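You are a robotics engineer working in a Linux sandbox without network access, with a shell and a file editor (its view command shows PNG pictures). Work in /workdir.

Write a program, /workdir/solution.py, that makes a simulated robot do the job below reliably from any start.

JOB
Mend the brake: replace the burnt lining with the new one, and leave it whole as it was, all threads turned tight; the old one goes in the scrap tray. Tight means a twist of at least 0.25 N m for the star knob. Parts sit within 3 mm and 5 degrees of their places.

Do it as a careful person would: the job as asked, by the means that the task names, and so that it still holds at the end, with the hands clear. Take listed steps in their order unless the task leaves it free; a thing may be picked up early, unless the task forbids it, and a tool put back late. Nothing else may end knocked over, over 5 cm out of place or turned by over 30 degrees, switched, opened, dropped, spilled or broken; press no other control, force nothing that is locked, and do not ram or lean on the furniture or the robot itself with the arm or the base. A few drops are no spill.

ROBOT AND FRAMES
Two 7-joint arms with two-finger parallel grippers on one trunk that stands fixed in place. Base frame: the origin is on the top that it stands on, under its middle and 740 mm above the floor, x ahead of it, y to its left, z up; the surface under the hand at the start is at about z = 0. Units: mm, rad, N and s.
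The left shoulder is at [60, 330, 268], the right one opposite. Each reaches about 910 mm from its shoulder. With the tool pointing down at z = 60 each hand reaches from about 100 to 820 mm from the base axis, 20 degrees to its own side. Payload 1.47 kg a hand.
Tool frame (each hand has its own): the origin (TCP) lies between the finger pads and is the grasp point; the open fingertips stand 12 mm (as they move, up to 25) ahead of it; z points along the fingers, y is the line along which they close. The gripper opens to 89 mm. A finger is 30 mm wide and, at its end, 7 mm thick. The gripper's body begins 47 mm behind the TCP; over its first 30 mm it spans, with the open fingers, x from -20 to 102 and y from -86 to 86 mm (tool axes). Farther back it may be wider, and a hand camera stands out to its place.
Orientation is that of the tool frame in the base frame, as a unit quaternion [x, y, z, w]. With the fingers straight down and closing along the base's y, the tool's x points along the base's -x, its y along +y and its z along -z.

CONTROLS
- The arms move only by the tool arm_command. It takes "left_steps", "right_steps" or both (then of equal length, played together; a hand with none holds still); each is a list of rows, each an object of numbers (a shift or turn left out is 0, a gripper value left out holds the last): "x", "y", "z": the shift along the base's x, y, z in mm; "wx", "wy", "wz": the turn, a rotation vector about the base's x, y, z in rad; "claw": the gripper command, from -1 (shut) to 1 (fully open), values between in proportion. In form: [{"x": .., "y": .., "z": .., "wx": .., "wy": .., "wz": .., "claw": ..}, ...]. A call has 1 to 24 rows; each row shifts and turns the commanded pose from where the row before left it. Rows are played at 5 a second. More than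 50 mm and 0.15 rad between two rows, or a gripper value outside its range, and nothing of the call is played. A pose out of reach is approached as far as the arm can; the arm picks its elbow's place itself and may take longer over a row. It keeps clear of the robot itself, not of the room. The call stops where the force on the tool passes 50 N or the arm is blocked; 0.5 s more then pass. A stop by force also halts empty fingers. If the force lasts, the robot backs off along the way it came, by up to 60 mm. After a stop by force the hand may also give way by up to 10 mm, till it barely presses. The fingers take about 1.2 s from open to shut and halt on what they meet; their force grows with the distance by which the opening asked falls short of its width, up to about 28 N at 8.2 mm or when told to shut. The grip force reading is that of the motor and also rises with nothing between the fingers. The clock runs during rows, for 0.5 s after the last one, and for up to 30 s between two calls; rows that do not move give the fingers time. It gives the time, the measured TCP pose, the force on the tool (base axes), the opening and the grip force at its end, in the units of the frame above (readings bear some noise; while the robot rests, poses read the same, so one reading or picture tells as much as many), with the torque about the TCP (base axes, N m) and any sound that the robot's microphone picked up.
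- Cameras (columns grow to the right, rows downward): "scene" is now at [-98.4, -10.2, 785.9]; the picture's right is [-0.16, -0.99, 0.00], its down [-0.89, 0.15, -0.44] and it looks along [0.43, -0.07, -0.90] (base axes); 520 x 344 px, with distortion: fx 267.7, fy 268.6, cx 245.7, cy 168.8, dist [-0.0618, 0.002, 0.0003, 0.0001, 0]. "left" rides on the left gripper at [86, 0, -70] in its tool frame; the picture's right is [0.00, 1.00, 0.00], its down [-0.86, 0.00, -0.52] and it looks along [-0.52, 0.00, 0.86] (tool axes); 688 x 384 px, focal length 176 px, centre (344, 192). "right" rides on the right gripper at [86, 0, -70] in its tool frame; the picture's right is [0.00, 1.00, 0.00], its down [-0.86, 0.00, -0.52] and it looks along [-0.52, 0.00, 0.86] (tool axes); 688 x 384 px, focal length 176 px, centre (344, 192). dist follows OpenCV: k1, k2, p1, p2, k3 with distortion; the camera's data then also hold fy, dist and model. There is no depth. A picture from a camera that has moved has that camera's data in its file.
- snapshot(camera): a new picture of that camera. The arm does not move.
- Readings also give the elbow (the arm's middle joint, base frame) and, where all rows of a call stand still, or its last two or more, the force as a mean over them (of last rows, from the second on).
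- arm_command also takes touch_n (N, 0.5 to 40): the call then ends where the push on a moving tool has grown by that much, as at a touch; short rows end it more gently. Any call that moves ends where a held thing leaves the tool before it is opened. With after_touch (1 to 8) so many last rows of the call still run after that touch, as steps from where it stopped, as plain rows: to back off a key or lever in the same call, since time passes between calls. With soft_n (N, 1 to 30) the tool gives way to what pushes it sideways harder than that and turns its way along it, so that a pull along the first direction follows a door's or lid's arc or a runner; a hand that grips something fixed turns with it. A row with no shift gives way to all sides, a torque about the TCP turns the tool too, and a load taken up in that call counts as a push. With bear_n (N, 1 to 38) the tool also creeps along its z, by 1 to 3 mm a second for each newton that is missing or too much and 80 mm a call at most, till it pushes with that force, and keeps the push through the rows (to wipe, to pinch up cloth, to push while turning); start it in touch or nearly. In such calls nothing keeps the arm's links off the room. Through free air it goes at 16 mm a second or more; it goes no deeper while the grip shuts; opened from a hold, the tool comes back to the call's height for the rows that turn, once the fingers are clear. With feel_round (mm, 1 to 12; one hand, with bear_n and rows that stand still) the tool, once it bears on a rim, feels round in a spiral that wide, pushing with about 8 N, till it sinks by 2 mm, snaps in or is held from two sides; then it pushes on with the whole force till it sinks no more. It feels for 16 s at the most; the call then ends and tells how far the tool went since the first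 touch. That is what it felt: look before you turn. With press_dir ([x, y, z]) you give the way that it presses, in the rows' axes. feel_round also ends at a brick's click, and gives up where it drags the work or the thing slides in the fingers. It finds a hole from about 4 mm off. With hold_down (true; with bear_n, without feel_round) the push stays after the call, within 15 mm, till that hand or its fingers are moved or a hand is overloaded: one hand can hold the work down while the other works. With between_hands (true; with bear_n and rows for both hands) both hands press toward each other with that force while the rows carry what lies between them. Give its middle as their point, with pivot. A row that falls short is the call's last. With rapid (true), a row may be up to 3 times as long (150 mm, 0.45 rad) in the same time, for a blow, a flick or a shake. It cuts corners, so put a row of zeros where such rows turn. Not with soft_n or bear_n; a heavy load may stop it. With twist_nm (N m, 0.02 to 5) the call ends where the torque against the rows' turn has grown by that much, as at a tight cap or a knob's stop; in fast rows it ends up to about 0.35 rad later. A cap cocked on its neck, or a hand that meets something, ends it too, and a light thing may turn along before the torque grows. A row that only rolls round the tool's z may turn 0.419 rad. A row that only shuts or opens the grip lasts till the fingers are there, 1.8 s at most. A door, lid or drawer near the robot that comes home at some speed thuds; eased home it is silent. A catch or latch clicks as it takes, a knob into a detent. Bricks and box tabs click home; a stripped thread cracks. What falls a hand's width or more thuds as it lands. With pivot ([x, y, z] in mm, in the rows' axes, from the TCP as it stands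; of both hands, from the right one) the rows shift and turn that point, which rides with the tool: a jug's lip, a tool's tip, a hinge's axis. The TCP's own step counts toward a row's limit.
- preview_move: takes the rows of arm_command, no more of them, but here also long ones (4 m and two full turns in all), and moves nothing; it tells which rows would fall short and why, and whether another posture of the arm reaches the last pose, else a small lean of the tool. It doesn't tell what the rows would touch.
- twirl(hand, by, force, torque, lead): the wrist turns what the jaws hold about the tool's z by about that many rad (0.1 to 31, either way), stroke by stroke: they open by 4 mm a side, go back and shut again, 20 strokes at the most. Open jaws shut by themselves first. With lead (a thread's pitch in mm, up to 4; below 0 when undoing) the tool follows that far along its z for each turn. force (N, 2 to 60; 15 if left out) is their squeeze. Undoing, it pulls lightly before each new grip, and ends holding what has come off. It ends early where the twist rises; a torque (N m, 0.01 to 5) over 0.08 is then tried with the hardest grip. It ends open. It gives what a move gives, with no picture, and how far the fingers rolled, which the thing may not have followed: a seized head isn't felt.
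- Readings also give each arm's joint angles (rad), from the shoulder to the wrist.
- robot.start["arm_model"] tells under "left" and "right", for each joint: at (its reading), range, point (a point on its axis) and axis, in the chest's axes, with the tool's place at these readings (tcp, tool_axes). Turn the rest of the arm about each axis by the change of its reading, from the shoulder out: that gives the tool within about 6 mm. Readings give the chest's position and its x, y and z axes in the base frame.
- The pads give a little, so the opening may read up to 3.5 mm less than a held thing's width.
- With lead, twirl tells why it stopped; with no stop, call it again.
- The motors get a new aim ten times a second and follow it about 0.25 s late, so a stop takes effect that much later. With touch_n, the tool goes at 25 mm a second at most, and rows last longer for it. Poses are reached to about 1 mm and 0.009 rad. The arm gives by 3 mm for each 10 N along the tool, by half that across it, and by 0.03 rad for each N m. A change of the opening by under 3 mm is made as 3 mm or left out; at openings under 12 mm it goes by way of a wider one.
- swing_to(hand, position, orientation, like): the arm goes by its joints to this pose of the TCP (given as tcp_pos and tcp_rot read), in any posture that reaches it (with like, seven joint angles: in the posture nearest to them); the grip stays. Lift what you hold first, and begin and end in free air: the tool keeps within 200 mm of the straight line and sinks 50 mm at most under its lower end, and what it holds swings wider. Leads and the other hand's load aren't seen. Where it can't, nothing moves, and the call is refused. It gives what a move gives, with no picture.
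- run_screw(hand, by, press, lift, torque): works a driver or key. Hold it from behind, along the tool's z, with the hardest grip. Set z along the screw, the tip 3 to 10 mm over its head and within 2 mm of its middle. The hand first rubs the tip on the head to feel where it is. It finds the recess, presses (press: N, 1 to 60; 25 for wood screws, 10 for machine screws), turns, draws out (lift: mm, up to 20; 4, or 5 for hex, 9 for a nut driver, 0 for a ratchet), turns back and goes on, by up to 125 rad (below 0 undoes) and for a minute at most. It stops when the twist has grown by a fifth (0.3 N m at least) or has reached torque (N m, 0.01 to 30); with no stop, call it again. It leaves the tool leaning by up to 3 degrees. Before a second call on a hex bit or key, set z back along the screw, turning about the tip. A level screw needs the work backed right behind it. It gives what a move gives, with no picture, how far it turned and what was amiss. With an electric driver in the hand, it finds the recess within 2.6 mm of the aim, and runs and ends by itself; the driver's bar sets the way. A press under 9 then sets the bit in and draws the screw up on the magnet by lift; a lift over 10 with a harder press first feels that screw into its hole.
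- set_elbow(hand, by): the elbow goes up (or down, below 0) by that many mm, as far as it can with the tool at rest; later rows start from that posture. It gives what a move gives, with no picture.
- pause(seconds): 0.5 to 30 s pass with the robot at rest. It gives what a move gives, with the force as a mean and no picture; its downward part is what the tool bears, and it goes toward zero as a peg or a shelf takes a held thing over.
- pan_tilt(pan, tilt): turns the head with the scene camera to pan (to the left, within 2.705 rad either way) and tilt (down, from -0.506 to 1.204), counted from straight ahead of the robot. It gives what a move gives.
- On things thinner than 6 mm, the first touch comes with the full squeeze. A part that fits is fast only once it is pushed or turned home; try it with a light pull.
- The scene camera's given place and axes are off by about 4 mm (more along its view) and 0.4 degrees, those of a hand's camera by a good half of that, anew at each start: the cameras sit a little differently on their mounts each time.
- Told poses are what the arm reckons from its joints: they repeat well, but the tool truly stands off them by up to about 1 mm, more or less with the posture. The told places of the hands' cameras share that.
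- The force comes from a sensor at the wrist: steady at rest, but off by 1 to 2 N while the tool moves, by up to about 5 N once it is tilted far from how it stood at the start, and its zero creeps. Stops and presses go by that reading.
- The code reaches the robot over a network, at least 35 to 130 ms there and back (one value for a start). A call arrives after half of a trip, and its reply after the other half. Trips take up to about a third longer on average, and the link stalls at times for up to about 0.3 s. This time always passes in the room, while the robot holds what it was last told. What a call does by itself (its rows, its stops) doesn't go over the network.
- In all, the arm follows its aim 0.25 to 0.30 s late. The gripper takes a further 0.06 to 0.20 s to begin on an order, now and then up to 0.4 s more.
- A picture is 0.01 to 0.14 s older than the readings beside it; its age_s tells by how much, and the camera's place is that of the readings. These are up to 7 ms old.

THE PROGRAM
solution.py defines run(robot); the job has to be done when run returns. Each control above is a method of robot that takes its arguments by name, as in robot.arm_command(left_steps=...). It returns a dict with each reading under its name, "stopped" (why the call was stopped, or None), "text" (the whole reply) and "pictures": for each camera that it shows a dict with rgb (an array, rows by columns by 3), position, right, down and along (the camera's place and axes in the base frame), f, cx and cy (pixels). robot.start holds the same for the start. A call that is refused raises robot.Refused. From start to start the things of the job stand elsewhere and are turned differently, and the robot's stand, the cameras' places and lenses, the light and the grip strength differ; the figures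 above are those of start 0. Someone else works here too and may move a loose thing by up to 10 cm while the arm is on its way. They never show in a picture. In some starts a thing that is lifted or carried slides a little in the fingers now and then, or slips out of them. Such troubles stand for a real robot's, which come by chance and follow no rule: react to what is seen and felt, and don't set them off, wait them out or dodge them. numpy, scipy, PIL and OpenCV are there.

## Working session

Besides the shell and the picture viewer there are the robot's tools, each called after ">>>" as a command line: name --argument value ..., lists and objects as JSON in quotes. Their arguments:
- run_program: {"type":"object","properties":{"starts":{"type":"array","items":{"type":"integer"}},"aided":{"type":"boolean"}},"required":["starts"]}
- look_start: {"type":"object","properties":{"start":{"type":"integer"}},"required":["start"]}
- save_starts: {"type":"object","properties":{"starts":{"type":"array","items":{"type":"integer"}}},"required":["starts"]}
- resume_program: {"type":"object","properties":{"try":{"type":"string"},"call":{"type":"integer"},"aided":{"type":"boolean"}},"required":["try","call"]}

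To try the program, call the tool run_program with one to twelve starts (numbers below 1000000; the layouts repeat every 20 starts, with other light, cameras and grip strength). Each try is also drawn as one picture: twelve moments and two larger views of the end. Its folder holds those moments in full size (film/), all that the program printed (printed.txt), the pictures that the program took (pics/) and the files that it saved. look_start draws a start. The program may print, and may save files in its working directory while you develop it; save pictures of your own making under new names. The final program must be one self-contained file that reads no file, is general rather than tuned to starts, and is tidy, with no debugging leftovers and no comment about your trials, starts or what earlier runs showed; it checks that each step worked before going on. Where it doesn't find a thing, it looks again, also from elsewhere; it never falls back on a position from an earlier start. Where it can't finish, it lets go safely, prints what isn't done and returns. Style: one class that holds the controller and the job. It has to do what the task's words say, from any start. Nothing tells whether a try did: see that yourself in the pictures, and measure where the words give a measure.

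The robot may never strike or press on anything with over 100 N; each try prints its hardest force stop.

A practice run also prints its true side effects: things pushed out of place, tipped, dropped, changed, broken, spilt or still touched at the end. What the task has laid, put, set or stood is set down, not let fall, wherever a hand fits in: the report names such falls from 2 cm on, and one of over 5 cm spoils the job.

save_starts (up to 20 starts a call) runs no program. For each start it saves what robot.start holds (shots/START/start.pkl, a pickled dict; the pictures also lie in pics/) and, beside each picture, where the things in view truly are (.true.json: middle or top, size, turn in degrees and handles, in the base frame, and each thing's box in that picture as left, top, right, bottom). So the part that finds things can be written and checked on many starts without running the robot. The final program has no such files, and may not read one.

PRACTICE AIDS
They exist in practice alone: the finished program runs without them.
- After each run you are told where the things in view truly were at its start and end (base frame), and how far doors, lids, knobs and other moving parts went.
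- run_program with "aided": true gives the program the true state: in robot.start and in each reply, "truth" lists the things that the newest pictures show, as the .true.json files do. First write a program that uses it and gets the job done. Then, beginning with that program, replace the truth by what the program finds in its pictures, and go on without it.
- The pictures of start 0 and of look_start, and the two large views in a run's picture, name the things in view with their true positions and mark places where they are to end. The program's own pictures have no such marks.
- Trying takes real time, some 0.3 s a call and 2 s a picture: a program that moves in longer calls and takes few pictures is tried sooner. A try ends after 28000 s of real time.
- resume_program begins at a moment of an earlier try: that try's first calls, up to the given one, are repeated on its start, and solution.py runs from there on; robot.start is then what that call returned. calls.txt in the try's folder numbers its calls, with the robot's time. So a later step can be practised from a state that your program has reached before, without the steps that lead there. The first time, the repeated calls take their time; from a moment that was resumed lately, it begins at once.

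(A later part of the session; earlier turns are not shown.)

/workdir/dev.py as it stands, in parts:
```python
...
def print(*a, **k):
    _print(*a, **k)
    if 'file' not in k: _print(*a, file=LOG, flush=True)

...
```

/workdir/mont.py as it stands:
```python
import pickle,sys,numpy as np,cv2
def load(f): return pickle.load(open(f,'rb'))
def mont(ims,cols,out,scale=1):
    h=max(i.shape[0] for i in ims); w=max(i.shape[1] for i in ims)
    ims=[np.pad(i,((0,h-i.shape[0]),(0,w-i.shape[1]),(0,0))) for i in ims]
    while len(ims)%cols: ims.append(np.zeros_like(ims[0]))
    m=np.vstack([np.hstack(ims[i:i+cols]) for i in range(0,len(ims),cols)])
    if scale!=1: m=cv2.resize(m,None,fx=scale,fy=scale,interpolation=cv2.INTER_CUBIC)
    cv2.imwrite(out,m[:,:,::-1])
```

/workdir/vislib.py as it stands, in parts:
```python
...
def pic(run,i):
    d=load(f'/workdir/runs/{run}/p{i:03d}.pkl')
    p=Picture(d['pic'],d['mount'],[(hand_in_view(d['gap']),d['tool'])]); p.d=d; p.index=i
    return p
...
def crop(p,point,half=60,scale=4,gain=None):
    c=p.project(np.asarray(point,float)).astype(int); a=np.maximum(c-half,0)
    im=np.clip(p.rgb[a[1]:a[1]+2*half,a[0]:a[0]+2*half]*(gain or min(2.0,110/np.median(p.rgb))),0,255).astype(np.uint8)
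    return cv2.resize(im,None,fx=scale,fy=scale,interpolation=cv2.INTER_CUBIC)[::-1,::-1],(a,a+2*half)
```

```bash
cd /workdir; sed -n 1,400p src/f_job.py
```

```text
# ---------------------------------------------------------------- the controller and the job

SHOULDER = np.array([60.0, 330.0])
TRAVEL_HEIGHT = 178.0
OPENING = 14.0
MOST_LEAN = 1.0
STROKE = 2 * np.pi * 5 / 7
LEAD = PITCH / (2 * np.pi)
FIRM_TWIST, LEAST_TWIST = 0.42, 0.33
PROBES = (0, 0, 0), (0, 0, 0), (0, 0, 0.045), (0, 0, -0.045), (-1.2, 0, 0), (0, 1, 0), (0, -1, 0), (1.2, 0, 0)
FELL_SHORT = "the arm fell short"
HOME = pointing_down(330, 60, 350)
PLAIN_POSTURE = [0.8, -0.1, 0.0, 1.9, 0.0, 1.5, -2.35]
TABLE = grid(np.arange(20, 640, 3.0), np.arange(-480, 600, 3.0), [0])
LOOKOUTS = [pointing_down(x, y, 270, yaw, 0.54)
            for x, y, yaw in ((330, 60, 0), (370, -130, 0), (380, 260, 0.6), (300, -60, 1.6), (400, 130, 4.4))]


class Mishap(Exception):
    """A step did not work; it may be tried again."""


class Hopeless(Exception):
    """The job cannot be finished."""


def bearing(tool):
    return np.arctan2(tool[1, 3] - SHOULDER[1], tool[0, 3] - SHOULDER[0])


def wrist_angle(tool):
    """About what the left arm's last joint reads with the tool at this pose."""
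    return wrap(yaw_and_lean(tool)[0] - bearing(tool) - np.pi)


def strain(tool):
    """How awkward a pose is for the left arm: the wrist near its stop, or the arm folded up tight."""
    twist, radius = abs(wrist_angle(tool)), norm(tool[:2, 3] - 250 * tool[:2, 2] - SHOULDER)
    return 0.05 * twist ** 2 + 15 * max(0, twist - 2.55) + max(0, 240 - radius) / 20


def line(start, end, step, turn_step, swing=None):
    """Tool poses on the way from start to end; swing is the change of yaw, where not the shortest."""
    (yaw, lean), (end_yaw, end_lean) = yaw_and_lean(start), yaw_and_lean(end)
    swing = wrap(end_yaw - yaw) if swing is None else swing
    shift = end[:3, 3] - start[:3, 3]
    count = int(np.ceil(max(norm(shift) / step, (abs(swing) + norm(end_lean - lean)) / turn_step, 1e-6)))
    return [moved(pointing_down(*start[:3, 3], yaw + share * swing), share * shift, lean + share * (end_lean - lean))
            for share in np.arange(1, count + 1) / count]


def rows_for(start, poses):
    steps = [np.concatenate(difference(pose, before)) for before, pose in zip([start, *poses], poses)]
    return [dict(zip(("x", "y", "z", "wx", "wy", "wz"), step.tolist())) for step in steps]


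class BrakeMender:
    """Takes the brake apart with the left hand, swaps the burnt lining and builds it up again."""

    def __init__(self, robot):
        self.robot, self.reading = robot, robot.start
        self.aim = self.tool
        self.mount = np.eye(4)
        self.clutter = np.zeros(Relief.SHAPE, np.float32)
        self.held = self.grip = self.width = None
        self.choice, self.bad_choices = HOME, []
        self.tight = False
        self.brake, self.tray = brake_base(), scrap_tray()
        self.knob, self.new, self.burnt = star_knob(), lining("new lining", None), None
        self.stack = [lining("lower lining", 40), brake_disc(), lining("upper lining", 64), spring_plate(), self.knob]
        self.things = [self.brake, self.tray, self.new, *self.stack]

    # ------------------------------------------------------------ moving

    def pose_of(self, hand):
        return rigid(self.reading[hand + "_tcp_pos"], Rotation.from_quat(self.reading[hand + "_tcp_rot"]).as_rotvec())

    @property
    def tool(self):
        return self.pose_of("left")

    @property
    def gap(self):
        return self.reading["left_finger_gap"]

    def play(self, poses, gap=None, **options):
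        """Take the tool through the poses, one to a row. Returns why it stopped early, if it did."""
        for first in range(0, len(poses), 24):
            part = poses[first:first + 24]
            rows = rows_for(self.aim, part)
            if gap is not None:
                rows[0]["claw"] = float(2 * gap / FULL_GAP - 1)
            try:
                self.reading = self.robot.arm_command(left_steps=rows, **options)
            except self.robot.Refused as refusal:
                raise Mishap(f"a move was refused: {refusal}") from None
            stopped, before = self.reading["stopped"], self.aim
            shift, turn = difference(self.tool, part[-1])
            if stopped and "row's line" in stopped:
                way = unit(part[-1][:3, 3] - before[:3, 3])
                self.aim = moved(part[-1], way * (way @ shift), turn)
            elif stopped:
                self.aim = self.tool
            elif norm(shift) > 4 or norm(turn) > 0.06:
                self.aim, stopped = self.tool, FELL_SHORT
            else:
                self.aim = moved(part[-1], 0.2 * shift, 0.2 * turn)
            self.watch_grip(stopped)
            if stopped:
                return stopped
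        return None

    def watch_grip(self, stopped):
        part = self.held
        if part:
            part.pose = self.tool @ self.grip
            if self.gap < self.width - 7 or "left the tool" in (stopped or ""):
                self.held = part.pose = None
                raise Mishap(f"the {part.name} slipped out of the fingers")

    def move(self, target, gap=None, step=40.0, **options):
        return self.play(line(self.aim, target, step, 0.14), gap, **options)

    def settle(self, target):
        """Correct what the arm is off from the target that it has just moved to."""
        for _ in range(3):
            shift, turn = difference(self.tool, target)
            if norm(shift) < 1.0 and norm(turn) < 0.02:
                return
            self.aim = self.tool
            self.move(target)
        if norm(self.tool[:3, 3] - target[:3, 3]) > 3:
            raise Mishap("the hand does not get to its place")

    def route(self, target, step=40.0, turn_step=0.14):
        """Up to where the hand clears all things, across, and down to target, within the wrist's range."""
        up, over = (raised(pose, max(0, TRAVEL_HEIGHT - pose[2, 3])) for pose in (self.aim, target))
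        swing = wrist_angle(over) - self.reading["left_joint angles"][6] + bearing(over) - bearing(up)
        swing += wrap(yaw_and_lean(over)[0] - yaw_and_lean(up)[0] - swing)
        return (line(self.aim, up, step, turn_step) + [up] + line(up, over, step, turn_step, swing)
                + [over] + line(over, target, step, turn_step))

    def travel(self, target, gap=None):
        stopped = self.play(self.route(target), gap)
        if stopped == FELL_SHORT:
            stopped = self.play(self.route(target), gap)
        if stopped:
            raise Mishap(f"the hand was held up on its way: {stopped}")

    def reaches(self, target):
        reply = self.robot.preview_move(left_steps=rows_for(self.aim, self.route(target, 400, 1.0)))
        return "fall short" not in reply["text"]

    def unwind(self):
        """High over the table, swing the arm into its plain posture."""
        self.move(raised(self.aim, max(0, HOME[2, 3] - self.aim[2, 3])))
        try:
            self.reading = self.robot.swing_to(hand="left", position=HOME[:3, 3].tolist(), like=PLAIN_POSTURE,
                                               orientation=Rotation.from_matrix(HOME[:3, :3]).as_quat().tolist())
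        except self.robot.Refused as refusal:
            print(f"The arm keeps its posture: {refusal}")
        self.aim = self.tool
        self.watch_grip(self.reading["stopped"])

    def feel_down(self, by, step=4.0, force=5.0):
        """Lower the tool until it meets something. Returns whether it did."""
        return bool(self.move(raised(self.aim, -by), step=step, touch_n=force))

    def open_jaws(self):
        self.held = None
        self.play([self.aim], self.width + OPENING)

    def choose(self, options, part):
        """Of the tool poses, each with its cost, the best that has room for the hand and is in reach."""
        def drawback(tool):
            offs = [difference(tool, other) for other in self.bad_choices]
            return strain(tool) + sum(norm(shift) < 20 and norm(turn) < 0.3 for shift, turn in offs)

        relief, points = Relief(self.clutter, self.bodies(part)), hand_points(self.width, self.width + OPENING)
        rooms = [relief.room(apply(tool, points)) for _, tool in options]
        rated = [(cost + drawback(tool) + 4 / room, tool) for (cost, tool), room in zip(options, rooms) if room]
        for _, tool in sorted(rated, key=lambda option: option[0])[:80]:
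            if self.reaches(tool):
                self.choice = tool
                return tool
        raise Mishap(f"there is no room for the hand at the {part.name}")

    # ------------------------------------------------------------ seeing

    def look(self):
        data = self.robot.snapshot(camera="left")["pictures"]["left"]
        return Picture(data, self.mount, [(hand_in_view(self.gap), self.tool)])

    def look_from(self, tools):
        pictures = []
        for tool in tools:
            if self.reaches(tool):
                self.travel(tool, None if self.held else FULL_GAP)
                pictures.append(self.look())
        return pictures

    def views_of(self, place, wrist_angles=(-0.9, 0.9)):
        """Pictures of a place on the table from above, one for each angle of the wrist."""
        relief, points = Relief(self.clutter, []), hand_points(FULL_GAP, FULL_GAP)
        for share in 0, 0.25, 0.5, 1:
            out = place[:2] + share * (LOOKOUTS[0][:2, 3] - place[:2]) - SHOULDER
            spot = SHOULDER + unit(out) * np.clip(norm(out), 270, 640)
            views = [pointing_down(*spot, TRAVEL_HEIGHT, np.arctan2(out[1], out[0]) + np.pi + angle)
                     for angle in wrist_angles]
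            if all(relief.room(apply(view, points)) for view in views):
                break
        return self.look_from(sorted(views, key=lambda view: abs(wrist_angle(view) - wrist_angle(self.aim))))

    def bodies(self, but=None):
        return [(thing.solids, thing.pose) for thing in self.things if thing is not but and thing.pose is not None]

    def seat_of(self, part, heading=0.0):
        return self.brake.pose @ upright(0, 0, part.seat, heading)

    def on_stud(self, pose):
        return self.brake.pose is not None and norm(pose[:2, 3] - self.brake.pose[:2, 3]) < 8 and pose[2, 3] > 30

    def confirm(self, thing, pictures, guess, turn=np.pi, least=0.5):
        """Take on the pose near guess at which the pictures show the thing, if there is one."""
        shifts, others = level_shifts(6), self.bodies(thing)
        if self.on_stud(guess):
            guess = self.seat_of(thing, yaw_of(inverse(self.brake.pose) @ guess))
            shifts = grid([0], [0], np.arange(0, STUD_TOP + 3 - thing.seat, 0.5))
        pose, quality = resting_pose(thing, pictures, guess, shifts, turn, others)
        self.note("confirm", thing, pictures, pose, quality)
        seen = quality > least and all(norm(pose[:3, 3] - other[:3, 3]) > 8 for solids, other in others
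                                       if solids is not self.tray.solids)
        if seen:
            thing.pose = pose
            if self.on_stud(pose) and abs(pose[2, 3] - thing.seat) < 2.5:
                pose[2, 3] = thing.seat
        return seen

    def still_there(self, thing):
        """Whether a new picture shows the thing where it was."""
        before = thing.pose
        if not self.confirm(thing, [self.look()], before, 0.2, 0.38):
            return False
        shift, turn = difference(thing.pose, before)
        return norm(shift) < 4 and (norm(turn) < 0.25 or not thing.forked)

    def fit_brake(self, pictures, guess, spreads, knob_turn=None):
        """Fit the whole brake and the camera's seat on the hand to pictures. Returns both poses and how well they fit.

        The knob counts only once its heading on the brake is known.
        """
        things = [self.brake, *self.stack]
        seats = [np.eye(4)] + [upright(0, 0, part.seat, (knob_turn or 0) * (part is self.knob)) for part in self.stack]
        bodies = [(thing.solids, guess @ seat) for thing, seat in zip(things, seats)]
        pairs = [(picture, i) for picture in pictures for i in range(len(things) - (knob_turn is None))]
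        start = inverse(pictures[0].told) @ pictures[0].pose

        def poses(values):
            return moved(guess, values[6:9], values[9] * UP), start @ rigid(values[:3], values[3:6])

        def layout(values):
            base, mount = poses(values)
            cameras = [picture.told @ mount for picture, _ in pairs]
            return [(camera, farther(base @ seats[i], camera[:3, 3], values[10 + i])) for camera, (_, i) in zip(cameras, pairs)]

        values, quality = fit_edges([(picture, things[i].solids, bodies[:i] + bodies[i + 1:]) for picture, i in pairs],
                                    layout, [3, 3, 3, 0.006, 0.006, 0.006, 3, 3, 0.05, 0.05] + [0.002] * len(things), spreads)
        for picture in pictures:
            picture.pose = picture.told @ start
        return *poses(values), quality

    def calibrate(self, guess):
        """Fit the brake's pose and the camera's seat on the hand to close views from all round."""
        pictures = self.look_from([self.over_brake(guess, 148, wrist) for wrist in (-2.4, -1.2, 0, 1.2, 2.4)])
        if len(pictures) < 3:
            return False
        guess = best_match(self.brake, pictures, headings(self.brake, guess, 0.15, 0.03), level_shifts(9), [])
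        guess, mount, _ = self.fit_brake(pictures, guess, (5, 4, 3, 2, 1.5, 1))
        for picture in pictures:
            picture.pose = picture.told @ mount
        knob = best_match(self.knob, pictures, headings(self.knob, raised(guess, self.knob.seat), step=0.03),
                          grid([0], [0], span(3, 0.5)), [])
        base, mount, quality = self.fit_brake(pictures, guess, (1.5, 1, 0.8, 0.8), yaw_of(knob) - yaw_of(guess))
        self.note("calibrate", self.brake, pictures, base, quality)
        if quality > 0.5:
            self.mount, self.brake.pose = mount, base
            for part in self.stack:
                part.pose = self.seat_of(part, (yaw_of(knob) - yaw_of(guess)) * (part is self.knob))
            self.tell_burnt(pictures)
        return quality > 0.5

    def find_brake(self):
        """Look over the table until the brake is found. Returns the pictures."""
        pictures, half_turn = [], upright(PLATE_MIDDLE * 2, 0, 0, np.pi)
        for lookouts in LOOKOUTS[:3], LOOKOUTS[3:]:
            pictures += self.look_from(lookouts)
            guesses = likely_poses(self.brake, pictures, self.brake.stances, TABLE, Relief(self.clutter, []), 3)
            fits = [self.fit_brake(pictures, guess @ twin, (4, 3, 2, 1.5, 1, 0.8))
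                    for guess in guesses for twin in (np.eye(4), half_turn)]
            for pose, _, quality in sorted(fits, key=lambda fit: -fit[2]):
                self.note("sighting", self.brake, pictures, pose, quality)
                if quality > 0.45 and self.calibrate(pose):
                    return pictures
        raise Hopeless("the brake is nowhere to be seen")

    def tell_burnt(self, pictures):
        """Of the linings on the brake, the burnt one is the one whose side looks less red."""
        def redness(part):
            side = apply(part.pose, np.c_[circle(part.width / 2), np.full(len(circle(part.width / 2)), part.height / 2)])
            return np.median(np.concatenate([
                picture.sample(picture.tints, picture.project(side[picture.sees(side, self.bodies())]))[:, 0]
                for picture in pictures]))

        self.note(f"redness {[redness(part) for part in self.stack if part.forked]}", self.brake, [], None, 0)
        self.burnt = min((part for part in self.stack if part.forked), key=redness)
        self.burnt.name, self.burnt.colour, self.new.seat = "burnt lining", BLACK, self.burnt.seat

    def spot(self, thing, pictures, places, count, least):
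        """Poses at those places at which the pictures show the thing at least so well, the clearest first."""
        free = (self.clutter[tuple(Relief.cells(places).T)] == 0) & (np.linalg.norm(places[:, :2] - SHOULDER, axis=1) > 95)
        others = self.bodies(thing)
        found = sightings(thing, pictures, places[free], Relief(self.clutter, others), others, count)
        for pose, quality in found[:5]:
            self.note("sighting", thing, pictures, pose, quality)
        return [pose for pose, quality in found if quality > least]

    def inspect(self, thing, place):
        """Look closely at a place. Returns whether the thing was found there."""
        pictures = self.views_of(place)
        poses = self.spot(thing, pictures, place + level_shifts(30 if thing.is_part else 9, 3), 1, 0.52)
        return bool(poses) and self.confirm(thing, pictures, poses[0])

    def search(self, thing, pictures):
        """Find a thing in the given pictures, or else in new ones from the lookouts."""
        thing.pose, inspected = None, []
        for lookouts, least in ([], 0.45), (LOOKOUTS[:3], 0.3), (LOOKOUTS[3:], 0.3):
            pictures = self.look_from(lookouts) or pictures
            for pose in self.spot(thing, pictures, TABLE, 4, least)[:8]:
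                place = pose[:3, 3] * [1, 1, 0]
                if all(norm(place - other) > 20 for other in inspected):
                    if self.inspect(thing, place):
                        return
                    inspected.append(place)
        raise Hopeless(f"the {thing.name} is nowhere to be seen")

    def take_stock(self, part):
        """Look again at the part in work and at all that lies near the hand, and find what is not where it was."""
        here = self.tool[:3, 3]
        pictures = self.views_of(here)

        def gone(thing):
            if thing is not part and (self.on_stud(thing.pose) or norm(thing.pose[:2, 3] - here[:2]) > 150):
                return False
            face = apply(thing.pose, thing.face)
            clear = [picture for picture in pictures if thing is part or picture.sees(face, self.bodies(thing)).mean() > 0.8]
            return bool(clear) and not self.confirm(thing, clear, thing.pose, least=0.45)

        missing = [thing for thing in self.things[1:] if thing is not self.held and (thing.pose is None or gone(thing))]
        for thing in missing:
            thing.pose = None
        for thing in missing:
            by_brake = thing is part and norm(here[:2] - self.brake.pose[:2, 3]) < 120
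            if not (by_brake and self.confirm(thing, pictures, self.seat_of(thing))):
                self.search(thing, pictures)

    def survey(self):
        """Find the things of the job, and mark as tall all else that is not bare table."""
        pictures = self.find_brake()
        for picture in pictures:
            picture.pose = picture.told @ self.mount
        self.search(self.tray, pictures)
        self.search(self.new, pictures)
        places = Relief.places()
        bare = np.any([picture.coloured(WOOD, places) for picture in pictures], axis=0)
        for thing in self.things:
            bare |= np.linalg.norm(places - thing.pose[:3, 3], axis=1) < thing.width / 2 + 25
        bare |= np.linalg.norm(places[:, :2] - SHOULDER, axis=1) < 150
        other = cv2.morphologyEx((~bare).reshape(Relief.SHAPE).astype(np.uint8), cv2.MORPH_OPEN, np.ones((9, 9)))
        self.clutter = 270 * other.astype(np.float32)

    def gauge(self, part, picture):
        """Measure how the held part sits in the fingers: about as it was taken, unless it has clearly turned or slid."""
        axes, others = self.tool[:3, :3], self.bodies(part)
        turned = best_match(part, [picture], headings(part, part.pose, 0.18, 0.03), level_shifts(1, 0.5), others)
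        tilted = [moved(pose, turn=tilt * axes[:, 1]) for pose in (part.pose, turned) for tilt in span(0.48, 0.08)]
        slid = best_match(part, [picture], tilted, grid(span(7, 1), [0], span(9, 1)) @ axes.T, others)
        firm, loose = (1, 1, 0.02, 0.001, 0.001, 0.3), (1, 0.5, 3, 0.005, 0.1, 0.1)
        fits = [(doubt, *fitted(part, [picture], guess, slack, others, axes))
                for doubt, guess, slack in ((0, part.pose, firm), (0.02, turned, firm), (0.12, slid, loose))]
        doubt, pose, quality = max(fits, key=lambda fit: fit[2] - fit[0])
        self.note("gauge" if doubt < 0.1 else "SLID", part, [picture], pose, quality)
        if quality > 0.4:
            part.pose, self.grip = pose, inverse(self.tool) @ pose

    # ------------------------------------------------------------ taking and setting down

    def pinch(self, spot, pitch):
        """The tool pose at that pitch whose fingers shut along the spot's y, reaching down to just above the spot."""
```

```bash
cd /workdir; sed -n 400,780p src/f_job.py
```

```text
        """The tool pose at that pitch whose fingers shut along the spot's y, reaching down to just above the spot."""
        beyond = min(15 * np.cos(pitch), 3.3 / max(np.tan(abs(pitch)), 0.01))
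        side = np.sign(pitch) or 1
        return spot @ pointing_down(beyond * side, 0, 1.8, 0, pitch) @ rigid((15 * side, 0, -fingertip(self.width)))

    def grips(self, part, offset, twists, goal=None):
        """Tool poses, each with its cost, that take the part at that offset toward its fork, in any of the twists."""
        options = []
        for pitch in (0, 0.35, -0.35, 0.52, -0.52, 0.65, 0.8):
            for twist in twists:
                grip = self.pinch(upright(offset, 0, part.band[0], twist), pitch)
                cost = (pitch != 0) * (2 + 3 * abs(pitch))
                if part.period > 1:
                    cost += 0.4 * abs(np.sin(2 * twist))
                if part.forked and goal is not None:
                    cost += 0.4 * (np.cos(twist) > 0) + (pitch == 0) * min(strain(goal @ grip), 2)
                options.append((cost, part.pose @ grip))
        return options

    def righting_grips(self, part):
        """Tool poses, each with its cost, that take a toppled part so that raising the camera's side rights it."""
        x, y, z = apply(part.pose, np.mean(part.band) * UP)
        tilt = tilt_of(part.pose)
        yaws = span(np.pi, 0.2) if tilt > 2.9 else [np.arctan2(-part.pose[1, 2], -part.pose[0, 2])]
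        return [(4 * max(0, pitch + tilt - 1.7) + abs(pitch), self.pinch(upright(x, y, max(z - 9, 0), yaw), pitch))
                for yaw in yaws for pitch in (0, -0.3, -0.52, 0.35)]

    def best_grip(self, part, goal):
        """The tool pose that takes the part across its rim or, with no room for that, across its fork."""
        if tilt_of(part.pose) > 0.9:
            return self.choose(self.righting_grips(part), part)
        twists = [twist for twist in np.radians(np.arange(0, 360, 7.5)) if not part.forked or abs(np.sin(twist)) < 0.52]
        try:
            return self.choose(self.grips(part, 0, twists, goal), part)
        except Mishap:
            if not part.forked or self.on_stud(part.pose):
                raise
        self.width = FORK_WIDTH
        return self.choose(self.grips(part, FORK_MIDDLE, (0, np.pi)), part)

    def reach_for(self, part, tool):
        """Bring the open fingers round the part, looking once more on the way."""
        expected = part.pose
        self.travel(raised(tool, 50), self.width + OPENING)
        if not self.still_there(part):
            raise Mishap(f"the {part.name} is not where it was")
        shift, turn = difference(part.pose, expected)
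        tool = moved(expected, shift * [1, 1, 0], turn * UP * (part.forked and not self.on_stud(expected))) @ inverse(expected) @ tool
        self.move(raised(tool, 50))
        if self.feel_down(50) and self.tool[2, 3] > tool[2, 3] + 2:
            self.move(raised(tool, 50))
            raise Mishap(f"the fingers met something on the way to the {part.name}")

    def shut_on(self, part):
        self.play([self.aim], 0.0)
        if not -4 < self.gap - self.width < 2:
            self.let_go()
            raise Mishap(f"the fingers missed the {part.name}")
        self.held, self.grip = part, inverse(self.tool) @ part.pose

    def let_go(self):
        self.open_jaws()
        self.move(raised(self.aim, 50))

    def lift(self, part):
        """Draw the held part off the stud, or just off the table."""
        before = self.aim
        height = STUD_TOP + 8 - part.pose[2, 3] if self.on_stud(part.pose) else 15
        if self.move(raised(before, height), step=5, touch_n=15) not in (None, FELL_SHORT):
            self.feel_down(self.aim[2, 3] - before[2, 3])
            self.let_go()
            part.pose = None
            raise Mishap(f"the {part.name} sticks")

    def take(self, part, goal=None):
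        """Pick a part up, if possible in a way that suits its goal."""
        self.width = part.width
        if abs(self.reading["left_joint angles"][2]) > 1.3:
            self.unwind()
        if part is self.knob and self.on_stud(part.pose):
            self.unscrew()
        else:
            self.reach_for(part, self.best_grip(part, goal))
            self.shut_on(part)
        self.lift(part)

    def hold_at(self, pose):
        """The tool pose that puts the held part at pose."""
        return pose @ inverse(self.grip)

    def set_down(self, part, pose):
        """Lower the held part from just above until it stands at pose, and let go."""
        self.move(self.hold_at(raised(pose, 25)))
        self.feel_down(20) or self.feel_down(12, step=1.5, force=3)
        self.note("down", part, [], part.pose, 0)
        if part.pose[2, 3] > pose[2, 3] + 7:
            raise Mishap(f"something lies where the {part.name} was to go")
        self.let_go()
        part.pose = moved(pose, (part.pose[:3, 3] - pose[:3, 3]) * [1, 1, 0])

    def free_places(self, part):
        """Some free places on the table, each with a cost that is lowest near the brake and with room all round."""
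        free = (Relief(self.clutter, self.bodies(part)).heights == 0).astype(np.uint8)
        places, room = Relief.places(), Relief.CELL * cv2.distanceTransform(free, cv2.DIST_L2, 5).ravel()
        reach = np.linalg.norm(places[:, :2] - SHOULDER, axis=1)
        cost = np.linalg.norm(places - self.brake.pose[:3, 3], axis=1) + 8 * np.maximum(0, 74 - room)
        cost += 8 * np.maximum(0, np.abs(reach - 410) - 140) + 4 * np.maximum(0, 200 - places[:, 0])
        for _ in range(5):
            place = places[cost.argmin()]
            yield cost.min() / 40, place
            cost[np.linalg.norm(places - place, axis=1) < 50] = np.inf

    def park(self, part):
        """Set the held part down on a free place, as nearly upright as the hand can lean."""
        attitude = rigid(turn=-max(0, np.pi - tilt_of(self.grip) - MOST_LEAN) * self.grip[1, :3])
        attitude[2, 3] = -apply(attitude, part.rim)[:, 2].min()
        tool = self.choose([(cost + 0.2 * abs(turn), self.hold_at(upright(*place, yaw_of(part.pose) + turn) @ attitude))
                            for cost, place in self.free_places(part) for turn in span(np.pi, np.pi / 8)], part)
        pose = tool @ self.grip
        self.travel(raised(tool, 45))
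        self.gauge(part, self.look())
        self.set_down(part, pose)

    def scrap(self, part):
        """Set the held part down in the middle of the tray."""
        centred = upright(-11.5, 0, 4)
        for _ in range(3):
            tool = self.choose([(0, self.hold_at(self.tray.pose @ upright(0, 0, 0, turn) @ centred))
                                for turn in span(np.pi, np.pi / 8)], part)
            pose = tool @ self.grip
            self.travel(raised(tool, 65))
            if self.still_there(self.tray):
                self.gauge(part, self.look())
                return self.set_down(part, pose)
            self.search(self.tray, self.views_of(self.tray.pose[:3, 3]))
        raise Mishap("the scrap tray does not stay in one place")

    # ------------------------------------------------------------ building up

    def align(self, part, goal, tries=3):
        """Bring the held part to goal, given in the brake's frame, by the sight of both."""
        picture = self.look()
        self.gauge(part, picture)
        base, quality = fitted(self.brake, [picture], self.brake.pose, (0.3, 0.3, 0.05, 1e-4, 1e-4, 0.001),
                               self.bodies(self.brake))
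        self.note("base", self.brake, [picture], base, quality)
        target = base @ goal
        if part.period < 1:
            target = target @ upright(0, 0, 0, yaw_of(part.pose) - yaw_of(target))
        for _ in range(tries):
            shift, turn = difference(target, part.pose)
            if norm(shift[:2]) < 0.4 and abs(shift[2]) < 1.5 and norm(turn[:2]) < 0.015 and abs(turn[2]) < 0.01:
                break
            self.move(target @ inverse(part.pose) @ self.aim)
        self.note("aligned", part, [], part.pose, 0)

    def over_stud(self, part, turns):
        """Carry the held part to just above the stud, turned so that the hand has room down at the seat.

        Returns the part's heading on the brake.
        """
        tools = [self.hold_at(self.seat_of(part, turn)) for turn in turns]
        tool = self.choose([(0, raised(tool, max(3, STUD_TOP - 40 - tool[2, 3]))) for tool in tools], part)
        goal = upright(0, 0, STUD_TOP + 6, yaw_of(inverse(self.brake.pose) @ tool @ self.grip))
        self.travel(self.hold_at(raised(self.brake.pose @ goal, 8)))
        self.align(part, goal)
        return yaw_of(goal)

    def thread_on(self, part):
        """Slide the held part down the stud to its seat, and let go."""
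        heading = self.over_stud(part, np.arange(0, 6.28, part.period or 0.5))
        entry = SHAFT_TOP + 4 if part.seat < SHAFT_TOP else STUD_TOP + 4
        self.feel_down(part.pose[2, 3] - entry)
        for attempt, (x, y, turn) in enumerate(PROBES):
            if attempt or part.seat < SHAFT_TOP:
                self.align(part, upright(x - 0.4 * part.forked, y, entry, heading + turn * (0.5 if part.forked else 1)))
            left = min(part.pose[2, 3] - part.seat + 2, self.tool[2, 3] - (STUD_TOP - 44))
            self.feel_down(left, step=2, force=6)
            self.note("down", part, [], part.pose, 0)
            if part.pose[2, 3] < part.seat + 2.5 or self.tool[2, 3] < STUD_TOP - 42:
                return self.let_go()
            self.move(raised(self.aim, entry - part.pose[2, 3]), step=4)
        self.lift(part)
        raise Mishap(f"the {part.name} does not go down to its seat")

    # ------------------------------------------------------------ the knob

    @staticmethod
    def over_brake(brake, height, wrist):
        """The tool pose in line with the stud of a brake at that pose, with the wrist at that angle."""
        return pointing_down(*brake[:2, 3], height, bearing(brake) + np.pi + wrist)

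    def knob_grip(self, wrist):
        """The tool pose that takes the knob on the stud with the wrist at that angle."""
        height = self.knob.pose[2, 3] + self.knob.band[0] + fingertip(self.knob.width)
        return self.over_brake(self.brake.pose, height, wrist)

    def turn_knob(self, angle, step, **options):
        """Turn the held knob about its axis, following its thread. Returns why it stopped early, if it did."""
        axis = upright(*(self.aim @ self.grip)[:2, 3])
        square = norm(axis[:2, 3] - self.aim[:2, 3]) < 2.5 and tilt_of(self.aim) > np.pi - 0.1
        count = int(np.ceil(abs(angle) / (step if square else min(step, 0.14))))
        return self.play([axis @ upright(0, 0, turn * LEAD, turn) @ inverse(axis) @ self.aim
                          for turn in angle * np.arange(1, count + 1) / count], **options)

    def regrip_knob(self, wrist, height):
        """Let go of the knob, now at that height, roll the wrist back to that angle and take the knob again."""
        knob = self.knob
        knob.pose = upright(*self.brake.pose[:2, 3], np.clip(height, knob.seat, STUD_TOP), yaw_of(knob.pose))
        self.open_jaws()
        if tilt_of(self.aim) < np.pi - 0.05:
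            self.move(raised(self.aim, 50))
            raise Mishap("the star knob sat askew in the fingers")
        self.play(line(self.aim, moved(self.aim, turn=(wrist - wrist_angle(self.aim)) * UP), 40, 0.38,
                       wrist - wrist_angle(self.aim)))
        self.settle(self.knob_grip(wrist))
        self.shut_on(knob)

    def pulls_off(self):
        """Whether the held knob follows a light pull; if not, the hand is back where it was."""
        before = self.aim
        if not self.move(raised(before, 6), step=1, touch_n=5):
            return True
        self.move(before)
        return False

    def unscrew(self):
        self.tight = False
        self.reach_for(self.knob, self.choose([(0, self.knob_grip(-STROKE / 2))], self.knob))
        self.shut_on(self.knob)
        for height in self.knob.pose[2, 3] + LEAD * STROKE * np.arange(1, 15):
            self.turn_knob(STROKE, 0.38)
            if self.pulls_off():
                return
            self.regrip_knob(-STROKE / 2, height)
        raise Hopeless("the star knob does not come off")

    def tighten(self):
        """Turn the held knob on in small steps until it is tight. Returns whether it got so.

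        The grip shudders under a twist, so the second highest reading counts.
        """
        twists = [0.0, 0.0]
        while len(twists) < 30 and sorted(twists)[-2] < FIRM_TWIST:
            self.turn_knob(-0.04, 0.04)
            twists.append(self.reading["left_wrist_torque"][2])
        self.note(f"twists {twists}", self.knob, [], None, 0)
        return sorted(twists)[-2] > LEAST_TWIST

    def screw_on(self, knob):
        self.over_stud(knob, [yaw_of(self.knob_grip(STROKE / 2) @ self.grip) - yaw_of(self.brake.pose)])
        self.feel_down(14, step=1, force=4)
        self.note("on stud", knob, [], knob.pose, 0)
        height = STUD_TOP - 2
        for _ in range(14):
            wrist = wrist_angle(self.aim)
            stiff = self.turn_knob(-STROKE / 2 - wrist, 0.25, twist_nm=0.1)
            height -= LEAD * (wrist - wrist_angle(self.aim))
            self.note(f"stroke {height:.1f}", knob, [], knob.pose, 0)
            self.regrip_knob(STROKE / 2, height)
            if stiff and self.tighten():
                self.tight = True
                return self.let_go()
        self.let_go()
        raise Mishap("the star knob does not get tight")

    # ------------------------------------------------------------ the job

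    def note(self, *things):
        pass

    def is_parked(self, part):
        return part.pose[2, 3] < 3 and tilt_of(part.pose) < 0.1

    def is_scrapped(self, part):
        points = apply(inverse(self.tray.pose) @ part.pose, [[0, 0, 0], [45, 0, 0]])
        return np.abs(points[:, :2]).max() < 62 and points[:, 2].max() < 8

    def is_seated(self, part):
        shift, turn = difference(part.pose, self.seat_of(part))
        return norm(shift) < 3 and (not part.forked or norm(turn) < 0.2)

    def is_tight(self, part):
        return self.tight and self.is_seated(part)

    def recover(self, part):
        """After a mishap, free the hand and see where everything is."""
        for _ in range(4):
            try:
                self.take_stock(part)
                if not self.held:
                    return
                self.park(part)
            except Mishap as mishap:
                print(f"Trying again: {mishap}.")
                self.unwind()
        raise Hopeless(f"the {part.name} is out of hand")

    def bring(self, part, deliver, arrived):
        """Take a part and deliver it, starting afresh after a mishap, until it is seen to have arrived."""
        goal = self.seat_of(part) if deliver in (self.thread_on, self.screw_on) else None
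        for _ in range(8):
            try:
                self.take(part, goal)
                if goal is not None and (tilt_of(self.grip) < 2.9 or self.width != part.width):
                    self.park(part)
                else:
                    deliver(part)
                if not self.confirm(part, [self.look()], part.pose, 0.2):
                    raise Mishap(f"the {part.name} is not where it was put")
            except Mishap as mishap:
                print(f"Trying again: {mishap}.")
                self.bad_choices.append(self.choice)
                self.recover(part)
            if arrived(part):
                return
        raise Hopeless(f"the {part.name} could not be put in its place")

    def clear_right_hand(self):
        start = self.pose_of("right")
        rows = rows_for(start, line(start, pointing_down(260, -540, 380), 40, 0.14))
        self.reading = self.robot.arm_command(right_steps=rows)

    def steps(self):
        """The job as a list of (what to do, part, how to deliver it, how to tell that it has arrived)."""
        above = [part for part in self.stack if part.seat > self.burnt.seat]
        return [*((f"take off the {part.name}", part, self.park, self.is_parked) for part in reversed(above)),
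                ("put the burnt lining in the scrap tray", self.burnt, self.scrap, self.is_scrapped),
                *((f"put on the {part.name}", part, self.thread_on, self.is_seated) for part in (self.new, *above[:-1])),
                ("screw the star knob on tight", self.knob, self.screw_on, self.is_tight)]

    def get_ready(self):
        self.clear_right_hand()
        for _ in range(3):
            try:
                self.unwind()
                return self.survey()
            except Mishap as mishap:
                print(f"Trying again: {mishap}.")
        raise Hopeless("the table could not be looked over")

    def withdraw(self):
        """Set down what the hand may still hold, and take the hand clear."""
        if self.held and self.on_stud(self.held.pose):
            self.let_go()
        if self.held:
            try:
                self.park(self.held)
            except Mishap:
                if self.held:
                    self.feel_down(self.held.pose[2, 3] + 5)
                    self.let_go()
        self.move(raised(self.aim, max(0, HOME[2, 3] - self.aim[2, 3])))

    def mend(self):
        undone = ["replace the burnt lining"]
        try:
            self.get_ready()
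            steps = self.steps()
            undone = [step[0] for step in steps]
            for _, *step in steps:
                self.bring(*step)
                del undone[0]
            print("The brake is mended.")
        except (Hopeless, Mishap, self.robot.Refused) as trouble:
            print(f"Giving up: {trouble}. Not done: {'; '.join(undone)}.")
        try:
            self.withdraw()
        except Mishap as mishap:
            print(f"The hand could not be taken clear: {mishap}.")


def run(robot):
    BrakeMender(robot).mend()
```

```bash
cd /workdir; cat dev.py dev2.py show.sh build.sh vislib.py tmp/t6.py
```

```text
# ================================================================ development only
import pickle, traceback, time
np.set_printoptions(suppress=True, precision=2, linewidth=200)
TRUE = {"upper lining": "lining", "lower lining": "lining", "new lining": "lining"}

def true_pose(truth, thing, near):
    c = [t for t in truth or [] if t['name'] == TRUE.get(thing.name, thing.name) and 'centre' in t]
    if not c: return None
    t = min(c, key=lambda t: norm(np.array(t['centre']) - near))
    a = np.radians(t['yaw'] + 90)
    xy = np.array(t['centre'][:2]) - 11.5 * thing.forked * np.array([np.cos(a), np.sin(a)])
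    return upright(*xy, np.mean(t['foot_top_z']) - t['size'][2] / 2, a), t['tilt']

LOG = open('log.txt', 'w')
_print = print
def print(*a, **k):
    _print(*a, **k)
    if 'file' not in k: _print(*a, file=LOG, flush=True)

class Dev(BrakeMender):
    count = 0
    truth = None
    SAVE = True
    def look(self):
        reply = self.robot.snapshot(camera="left")
        self.truth = reply.get('truth')
        p = Picture(reply["pictures"]["left"], self.mount, [(hand_in_view(self.gap), self.tool)])
        Dev.count += 1
        p.index = Dev.count
        if self.SAVE:
            pickle.dump(dict(pic=reply["pictures"]["left"], truth=self.truth, mount=self.mount, gap=self.gap, tool=self.tool,
                             held=self.held and self.held.name, grip=self.grip, clock=self.reading['clock'], poses={t.name: t.pose for t in self.things}), open(f'p{Dev.count:03d}.pkl', 'wb'))
        return p
    def log(self, *a):
        print(f"{self.reading['clock']:6.1f}", *a, file=LOG, flush=True)
    def note(self, what, thing, pictures, pose, quality):
        if what == 'sighting' and quality < 0.35: return
        text = f"  {what} {thing.name} {[p.index for p in pictures]} q={quality:.2f} s={100 * getattr(fitted, 'size', 0):.1f}"
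        if pose is not None:
            text += f" {np.round(pose[:3, 3], 1)} yaw {np.degrees(yaw_of(pose)):.1f} tilt {np.degrees(tilt_of(pose)):.1f}"
            t = true_pose(self.truth if pictures else self.reading.get('truth'), thing, pose[:3, 3])
            if t: text += f" | err {np.round(pose[:3, 3] - t[0][:3, 3], 1)} {np.degrees(wrap(yaw_of(pose) - yaw_of(t[0]), thing.period or 1e-9)):.1f} tilt {t[1]}"
        if not pictures and pose is not None:
            text += f" F {self.reading['left_wrist_force']} T {self.reading['left_wrist_torque']}"
        self.log(text)
    def play(self, poses, gap=None, **options):
        stopped = super().play(poses, gap, **options)
        if stopped: self.log('    stop:', stopped[11:18] + stopped[30:60], self.tool[:3, 3], 'F', self.reading['left_wrist_force'], 'T', self.reading['left_wrist_torque'])
        if 'sound' in self.reading['text']: self.log('    SOUND', [l for l in self.reading['text'].split('\n') if 'sound' in l])
        return stopped
    def choose(self, options, part):
        tool = super().choose(options, part)
        yaw, lean = yaw_and_lean(tool)
        self.log(f"  choose {part.name} {tool[:3, 3]} yaw {np.degrees(yaw):.0f} lean {np.degrees(norm(lean)):.0f} wrist {wrist_angle(tool):.2f} j {np.round(self.reading['left_joint angles'][:3], 1)}")
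        return tool

def traced(name):
    def method(self, *a, **k):
        self.log(name.upper(), *[x.name for x in a if isinstance(x, Thing)])
        return getattr(BrakeMender, name)(self, *a, **k)
    return method
for name in ('search', 'take', 'park', 'scrap', 'thread_on', 'screw_on', 'unwind', 'take_stock'):
    if hasattr(BrakeMender, name): setattr(Dev, name, traced(name))

def run(robot):
    d = Dev(robot); t0 = time.process_time()
    try:
        d.mend()
    except Exception:
        print(traceback.format_exc())
    cv2.imwrite('clutter.png', (Relief(d.clutter, d.bodies()).widened[0] * 2).clip(0, 255).astype(np.uint8)[::-1, ::-1])
    print('mount', d.mount[:3, 3], np.degrees(turn_of(d.mount)), 'pictures', Dev.count, 'cpu', round(time.process_time() - t0))


# ---- drop harness
def run(robot):
    d = Dev(robot); t0 = time.process_time()
    rng = np.random.default_rng(int(abs(robot.start['left_tcp_pos'][0] * 1000 + robot.start['pictures']['left']['rgb'].sum())) % 10000)
    try:
        d.get_ready()
        spring = d.stack[3]
        for part in (d.knob, spring):
            d.bring(part, d.park, d.is_parked)
        for k in range(NDROPS):
            part = (d.knob, spring)[k % 2]
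            try:
                d.take(part)
                here = d.tool
                goal = d.brake.pose[:3, 3] + rng.normal(0, 15, 3) * [1, 1, 0]
                target = moved(here, np.r_[goal[:2] - here[:2, 3], 178 - here[2, 3]])
                if PITCHED:
                    target = pointing_down(*here[:2, 3], 130, bearing(here) + np.pi, rng.uniform(*PITCHED))
                    d.travel(target)
                    d.held = None
                    d.play([d.aim], d.width + OPENING)
                else:
                    poses = d.route(target)
                    rows = rows_for(d.aim, poses)
                    at = rng.integers(1, len(rows))
                    rows[at]['claw'] = float(2 * (d.width + 3) / FULL_GAP - 1)
                    d.reading = robot.arm_command(left_steps=rows); d.aim = d.tool
                d.held = part.pose = None
                d.reading = robot.pause(seconds=1)
                d.look()
                t = [t for t in d.truth if t['name'] == part.name]
                print('DROP', part.name, d.tool[:3, 3], [(x.get('centre'), x.get('tilt')) for x in t])
                d.recover(part)
                print('  found', part.pose[:3, 3], round(np.degrees(tilt_of(part.pose))))
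                if not d.is_parked(part):
                    d.bring(part, d.park, d.is_parked)
                    t = [t for t in d.truth if t['name'] == part.name]
                    print('  righted', part.pose[:3, 3], [(x.get('centre'), x.get('tilt')) for x in t])
            except Mishap as m:
                print('MISHAP', m); d.recover(part)
    except Exception:
        print(traceback.format_exc()[-600:])
    np.save('clutter.npy', d.clutter)
    print('pictures', Dev.count, 'cpu', round(time.process_time() - t0))
NDROPS = 8
PITCHED = None
#!/bin/bash
grep -v "choose\|stop: row" runs/$1*/log.txt | sed 's/ *\] q=0.00 s=[-0-9.]*//; s/  */ /g; s/ tilt 0$//; s/ yaw//; s/ tilt 0.0//' | cut -c1-150
#!/bin/bash
cd /workdir; cat src/[a-z]_*.py > solution.py
for f in "$@"; do cat $f >> solution.py; done
python3 -c "import ast;ast.parse(open('solution.py').read())" && wc -l solution.py
import glob,pickle
_src=''.join(open(f).read() for f in sorted(glob.glob('/workdir/src/[a-e]_*.py')))
exec(_src)
from mont import mont,load
np.set_printoptions(suppress=True,precision=2,linewidth=160)
def overlay(pic,bodies,scale=5,pad=12,crop=None,others=()):
    px=[pic.outline(s,T,[b for b in bodies if b[0] is not s or b[1] is not T]+list(others)) for s,T in bodies]
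    allp=np.concatenate([p[1] for p in px])
    if crop is None:
        if not len(allp): return np.zeros((10,10,3),np.uint8)
        a=np.maximum(allp.min(0)-pad,0).astype(int); b=(allp.max(0)+pad).astype(int)
    else: a,b=np.array(crop[0]),np.array(crop[1])
    im=np.clip(pic.rgb[a[1]:b[1],a[0]:b[0]]*min(2.0,110/np.median(pic.rgb)),0,255).astype(np.uint8)
    im=cv2.resize(im,None,fx=scale,fy=scale,interpolation=cv2.INTER_CUBIC)
    for p in px:
        for q,w in zip(p[1],p[3]):
            c=((q-a+0.5)*scale-0.5)
            cv2.circle(im,tuple(np.rint(c*16).astype(int)),12,(0,255,0) if w>0.35 else (255,0,255),-1,cv2.LINE_AA,4)
    return im[::-1,::-1]
import os,re
_TRUE={"upper lining": "lining", "new lining": "lining"}
def true_pose(truth, thing, near):
    c = [t for t in truth or [] if t['name'] == _TRUE.get(thing.name, thing.name) and 'centre' in t]
    if not c: return None
    t = min(c, key=lambda t: norm(np.array(t['centre']) - near))
    a = np.radians(t['yaw'] + 90)
    xy = np.array(t['centre'][:2]) - 11.5 * thing.forked * np.array([np.cos(a), np.sin(a)])
    return upright(*xy, np.mean(t['foot_top_z']) - t['size'][2] / 2, a), t['tilt']
def all_things():
    return {t.name:t for t in [brake_base(),scrap_tray(),star_knob(),spring_plate(),brake_disc(),lining("upper lining", 64), lining("burnt lining", 40),lining("new lining", 40)]}
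TH=all_things(); TH["burnt lining"].colour=BLACK
def pic(run,i):
    d=load(f'/workdir/runs/{run}/p{i:03d}.pkl')
    p=Picture(d['pic'],d['mount'],[(hand_in_view(d['gap']),d['tool'])]); p.d=d; p.index=i
    return p
def others_of(p,name): return [(TH[n].solids,T) for n,T in p.d['poses'].items() if n!=name and T is not None]
def crop(p,point,half=60,scale=4,gain=None):
    c=p.project(np.asarray(point,float)).astype(int); a=np.maximum(c-half,0)
    im=np.clip(p.rgb[a[1]:a[1]+2*half,a[0]:a[0]+2*half]*(gain or min(2.0,110/np.median(p.rgb))),0,255).astype(np.uint8)
    return cv2.resize(im,None,fx=scale,fy=scale,interpolation=cv2.INTER_CUBIC)[::-1,::-1],(a,a+2*half)
import sys,time
sys.path.insert(0,'/workdir')
from vislib import *
TABLE = grid(np.arange(20, 640, 3.0), np.arange(-480, 600, 3.0), [0])
def case(c):
    r,ids,name,place=c
    ps=[pic(r,i) for i in ids]; th=TH[name]
    others=[(TH[k].solids,T) for k,T in ps[0].d['poses'].items() if k!=name and T is not None]
    clutter=np.load(f'/workdir/runs/031{r[3:]}/clutter.npy')
    places=TABLE if place is None else np.r_[place,0]+level_shifts(30,3)
    places=places[(clutter[tuple(Relief.cells(places).T)] == 0) & (np.linalg.norm(places[:, :2] - [60,330], axis=1) > 95)]
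    t=time.process_time()
    f=sightings(th,ps,places,Relief(clutter,others),others,3 if place is None else 1)
    tr=[(x['centre'],x['tilt']) for p in ps for x in p.d['truth'] if x['name']==name][:1]
    return f'{r[2:]} {ids} {name[:6]} {place} true {tr} {time.process_time()-t:.0f}s\n   '+'; '.join(f'{apply(T,th.height/2*UP).round().astype(int)} t{np.degrees(tilt_of(T)):.0f} q{q:.2f}' for T,q in f[:4])
K,S='star knob','spring plate'
C=[('031_start47',(28,29),K,None),('031_start47',(30,31,32),K,None),('031_start47',(35,36),K,(325,195)),('031_start47',(33,34),K,(261,72)),('031_start49',(28,29),K,None),('031_start49',(32,33,34),K,None),('031_start49',(35,36),K,(259,93)),
('030_start41',(21,22),K,None),('030_start41',(28,29),K,(122,7)),('030_start41',(32,33),K,(290,80)),
('030_start47',(21,22),K,None),('030_start47',(23,24),K,(126,308)),
('030_start46',(21,22),K,None),('030_start46',(25,26,27),K,None),('030_start46',(28,29),K,(471,110)),('030_start46',(30,31),K,(343,0)),('030_start46',(46,47),K,(343,17)),
('030_start49',(35,36),K,(387,136)),('030_start49',(42,43),S,None),('030_start49',(44,45),S,(288,305))]
if __name__=='__main__':
    from multiprocessing import Pool
    with Pool(2) as P:
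        for x in P.imap(case,C): print(x,flush=True)
```

```bash
cd /workdir; ./show.sh 032_start46 | tail -50; cat > tmp/u1.py <<'E'
import sys
sys.path.insert(0,'/workdir')
from vislib import *
ims=[]
for i in (39,40,41,42):
    p=pic('032_start46',i)
    print(i,p.d['tool'][:3,3],[(x['name'],x.get('centre'),x.get('tilt')) for x in p.d['truth'] if 'spring' in x['name']])
    ims.append(crop(p,(388,-2,10),60,4)[0])
cv2.imwrite('tmp/u1.png',cv2.cvtColor(np.hstack([cv2.resize(i,(400,400)) for i in ims]),cv2.COLOR_RGB2BGR))
E
python3 tmp/u1.py
```

```text
 335.2 down star knob [ [258.4 131.9 5.9] 71.2 tilt 33.0 | err [-7.6 -1.1 1.9] 9.9 tilt 33 F [0.7, -1.4, 2.4] T [0.06, 0.25, 0.17]
 337.4 confirm star knob [30] q=0.67 s=0.1 [250.4 129.2 4.3] 70.7 tilt 28.6 | err [-7.6 -1.8 4.3] 4.4
 337.4 TAKE star knob
 342.6 confirm star knob [31] q=0.36 s=-0.0 [252.2 127.6 4.1] 77.0 tilt 25.5 | err [-5.8 -3.4 4.1] 10.7
Trying again: the star knob is not where it was.
 342.6 TAKE_STOCK star knob
 349.9 confirm new lining [32, 33] q=0.83 s=0.1 [397.7 132. -0. ] 49.5 | err [-0.9 -0.2 -0. ] -0.5
 349.9 confirm star knob [32, 33] q=0.65 s=-0.1 [249.7 129.1 3.9] 70.5 tilt 28.5 | err [-8.3 -1.9 3.9] 4.3
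 349.9 TAKE star knob
 358.0 confirm star knob [34] q=0.49 s=0.0 [250.7 129.7 3.5] 69.2 tilt 28.1 | err [-7.3 -1.3 3.5] 2.9
 365.3 PARK star knob
 368.7 SLID star knob [35] q=0.47 s=-0.0 [263.2 133.6 45.3] 69.9 tilt 27.4 | err [3.2 2.6 0.8] 0.6 tilt 28
 373.8 down star knob [ [258.1 132. 1.1] 69.3 tilt 0.2 | err [-1.9 0. 0.1] -5.0 tilt 5 F [0.2, 1.1, 0.4] T [-0.16, -0.01, 0.08]
 376.0 confirm star knob [36] q=0.78 s=-0.3 [259.9 131.9 0. ] 74.0 | err [-0.1 -1.1 0. ] 0.7
 righted [259.9 131.89 0.01] [([260.0, 133.0, 12.0], 0)]
 376.0 TAKE spring plate
 381.2 confirm spring plate [37] q=0.88 s=-0.4 [392.5 -1. 0. ] -3.5 | err [-0.5 -0. 0. ] 0.0
DROP spring plate [241. 10.3 178.6] [([388.0, -2.0, 16.0], 0)]
 393.1 TAKE_STOCK spring plate
 400.5 confirm star knob [39, 40] q=0.98 s=-0.0 [259. 132.3 0. ] 72.7 | err [-1. -0.7 0. ] -0.6
 400.5 confirm spring plate [39, 40] q=0.27 s=-0.1 [260.6 -1.1 75. ] -0.1 | err [-127.4 0.9 75. ] 0.0
 400.5 SEARCH spring plate
 400.5 sighting spring plate [39, 40] q=0.40 s=-0.0 [394. 128.6 11. ] -0.0 | err [ 6. 130.6 11. ] 0.0
 400.5 sighting spring plate [39, 40] q=0.37 s=-0.0 [388.4 -1.5 0. ] -0.3 | err [0.4 0.5 0. ] -0.0
 400.5 sighting spring plate [39, 40] q=0.35 s=-0.0 [405.3 35.4 32.8] -149.1 tilt 129.2 | err [17.3 37.4 32.8] 0.0
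 414.6 sighting spring plate [41, 42] q=0.46 s=0.0 [547.3 225. 25.1] 142.7 tilt 109.2 | err [159.3 227. 25.1] 0.0
 414.6 sighting spring plate [41, 42] q=0.46 s=0.0 [383.9 10.1 34.2] 2.4 tilt 167.1 | err [-4.1 12.1 34.2] 0.0
 414.6 sighting spring plate [41, 42] q=0.44 s=0.0 [416.5 43. 25.2] -167.8 tilt 107.4 | err [28.5 45. 25.2] 0.0
 414.6 sighting spring plate [41, 42] q=0.41 s=0.0 [387.6 -2.5 0. ] -0.2 | err [-0.4 -0.5 0. ] -0.0
 414.6 sighting spring plate [41, 42] q=0.38 s=0.0 [154.7 472.7 18.6] 8.2 tilt 52.3 | err [-233.3 474.7 18.6] 0.0
 477.3 sighting spring plate [55, 56] q=0.53 s=-0.0 [401.7 134.3 42. ] -102.5 tilt 150.8 | err [ 13.7 136.3 42. ] -0.0
 477.3 sighting spring plate [55, 56] q=0.47 s=-0.0 [416.1 23.8 25.2] -169.2 tilt 107.5 | err [28.1 25.8 25.2] -0.0
 477.3 sighting spring plate [55, 56] q=0.45 s=-0.0 [392. 6.5 32. ] 0.2 tilt 180.0 | err [ 4. 8.5 32. ] 0.0
 477.3 sighting spring plate [55, 56] q=0.45 s=-0.0 [405.5 136.3 41.7] -122.5 tilt 133.9 | err [ 17.5 138.3 41.7] 0.0
 477.3 sighting spring plate [55, 56] q=0.44 s=-0.0 [398.2 131.2 17.5] 0.7 tilt 14.5 | err [ 10.2 133.2 17.5] -0.0
 ~~~~~~~~~~~~~~~^^^^^^
 File "solution.py", line 1514, in method
 return getattr(BrakeMender, name)(self, *a, **k)
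 ~~~~~~~~~~~~~~~~~~~~~~~~~~^^^^^^^^^^^^^^^
 File "solution.py", line 1045, in take_stock
 self.search(thing, pictures)
 ~~~~~~~~~~~^^^^^^^^^^^^^^^^^
 File "solution.py", line 1514, in method
 return getattr(BrakeMender, name)(self, *a, **k)
 ~~~~~~~~~~~~~~~~~~~~~~~~~~^^^^^^^^^^^^^^^
 File "solution.py", line 1025, in search
 raise Hopeless(f"the {thing.name} is nowhere to be seen")
<run_path>.Hopeless: the spring plate is nowhere to be seen

pictures 56 cpu 84
39 [241.4  10.4 178.3] [('spring plate', [388.0, -2.0, 16.0], 0)]
40 [241.3  10.2 177.9] [('spring plate', [388.0, -2.0, 16.0], 0)]
41 [330.1  59.7 269.7] [('spring plate', [388.0, -2.0, 16.0], 0)]
42 [379.5 260.1 270.1] [('spring plate', [388.0, -2.0, 16.0], 0)]
```

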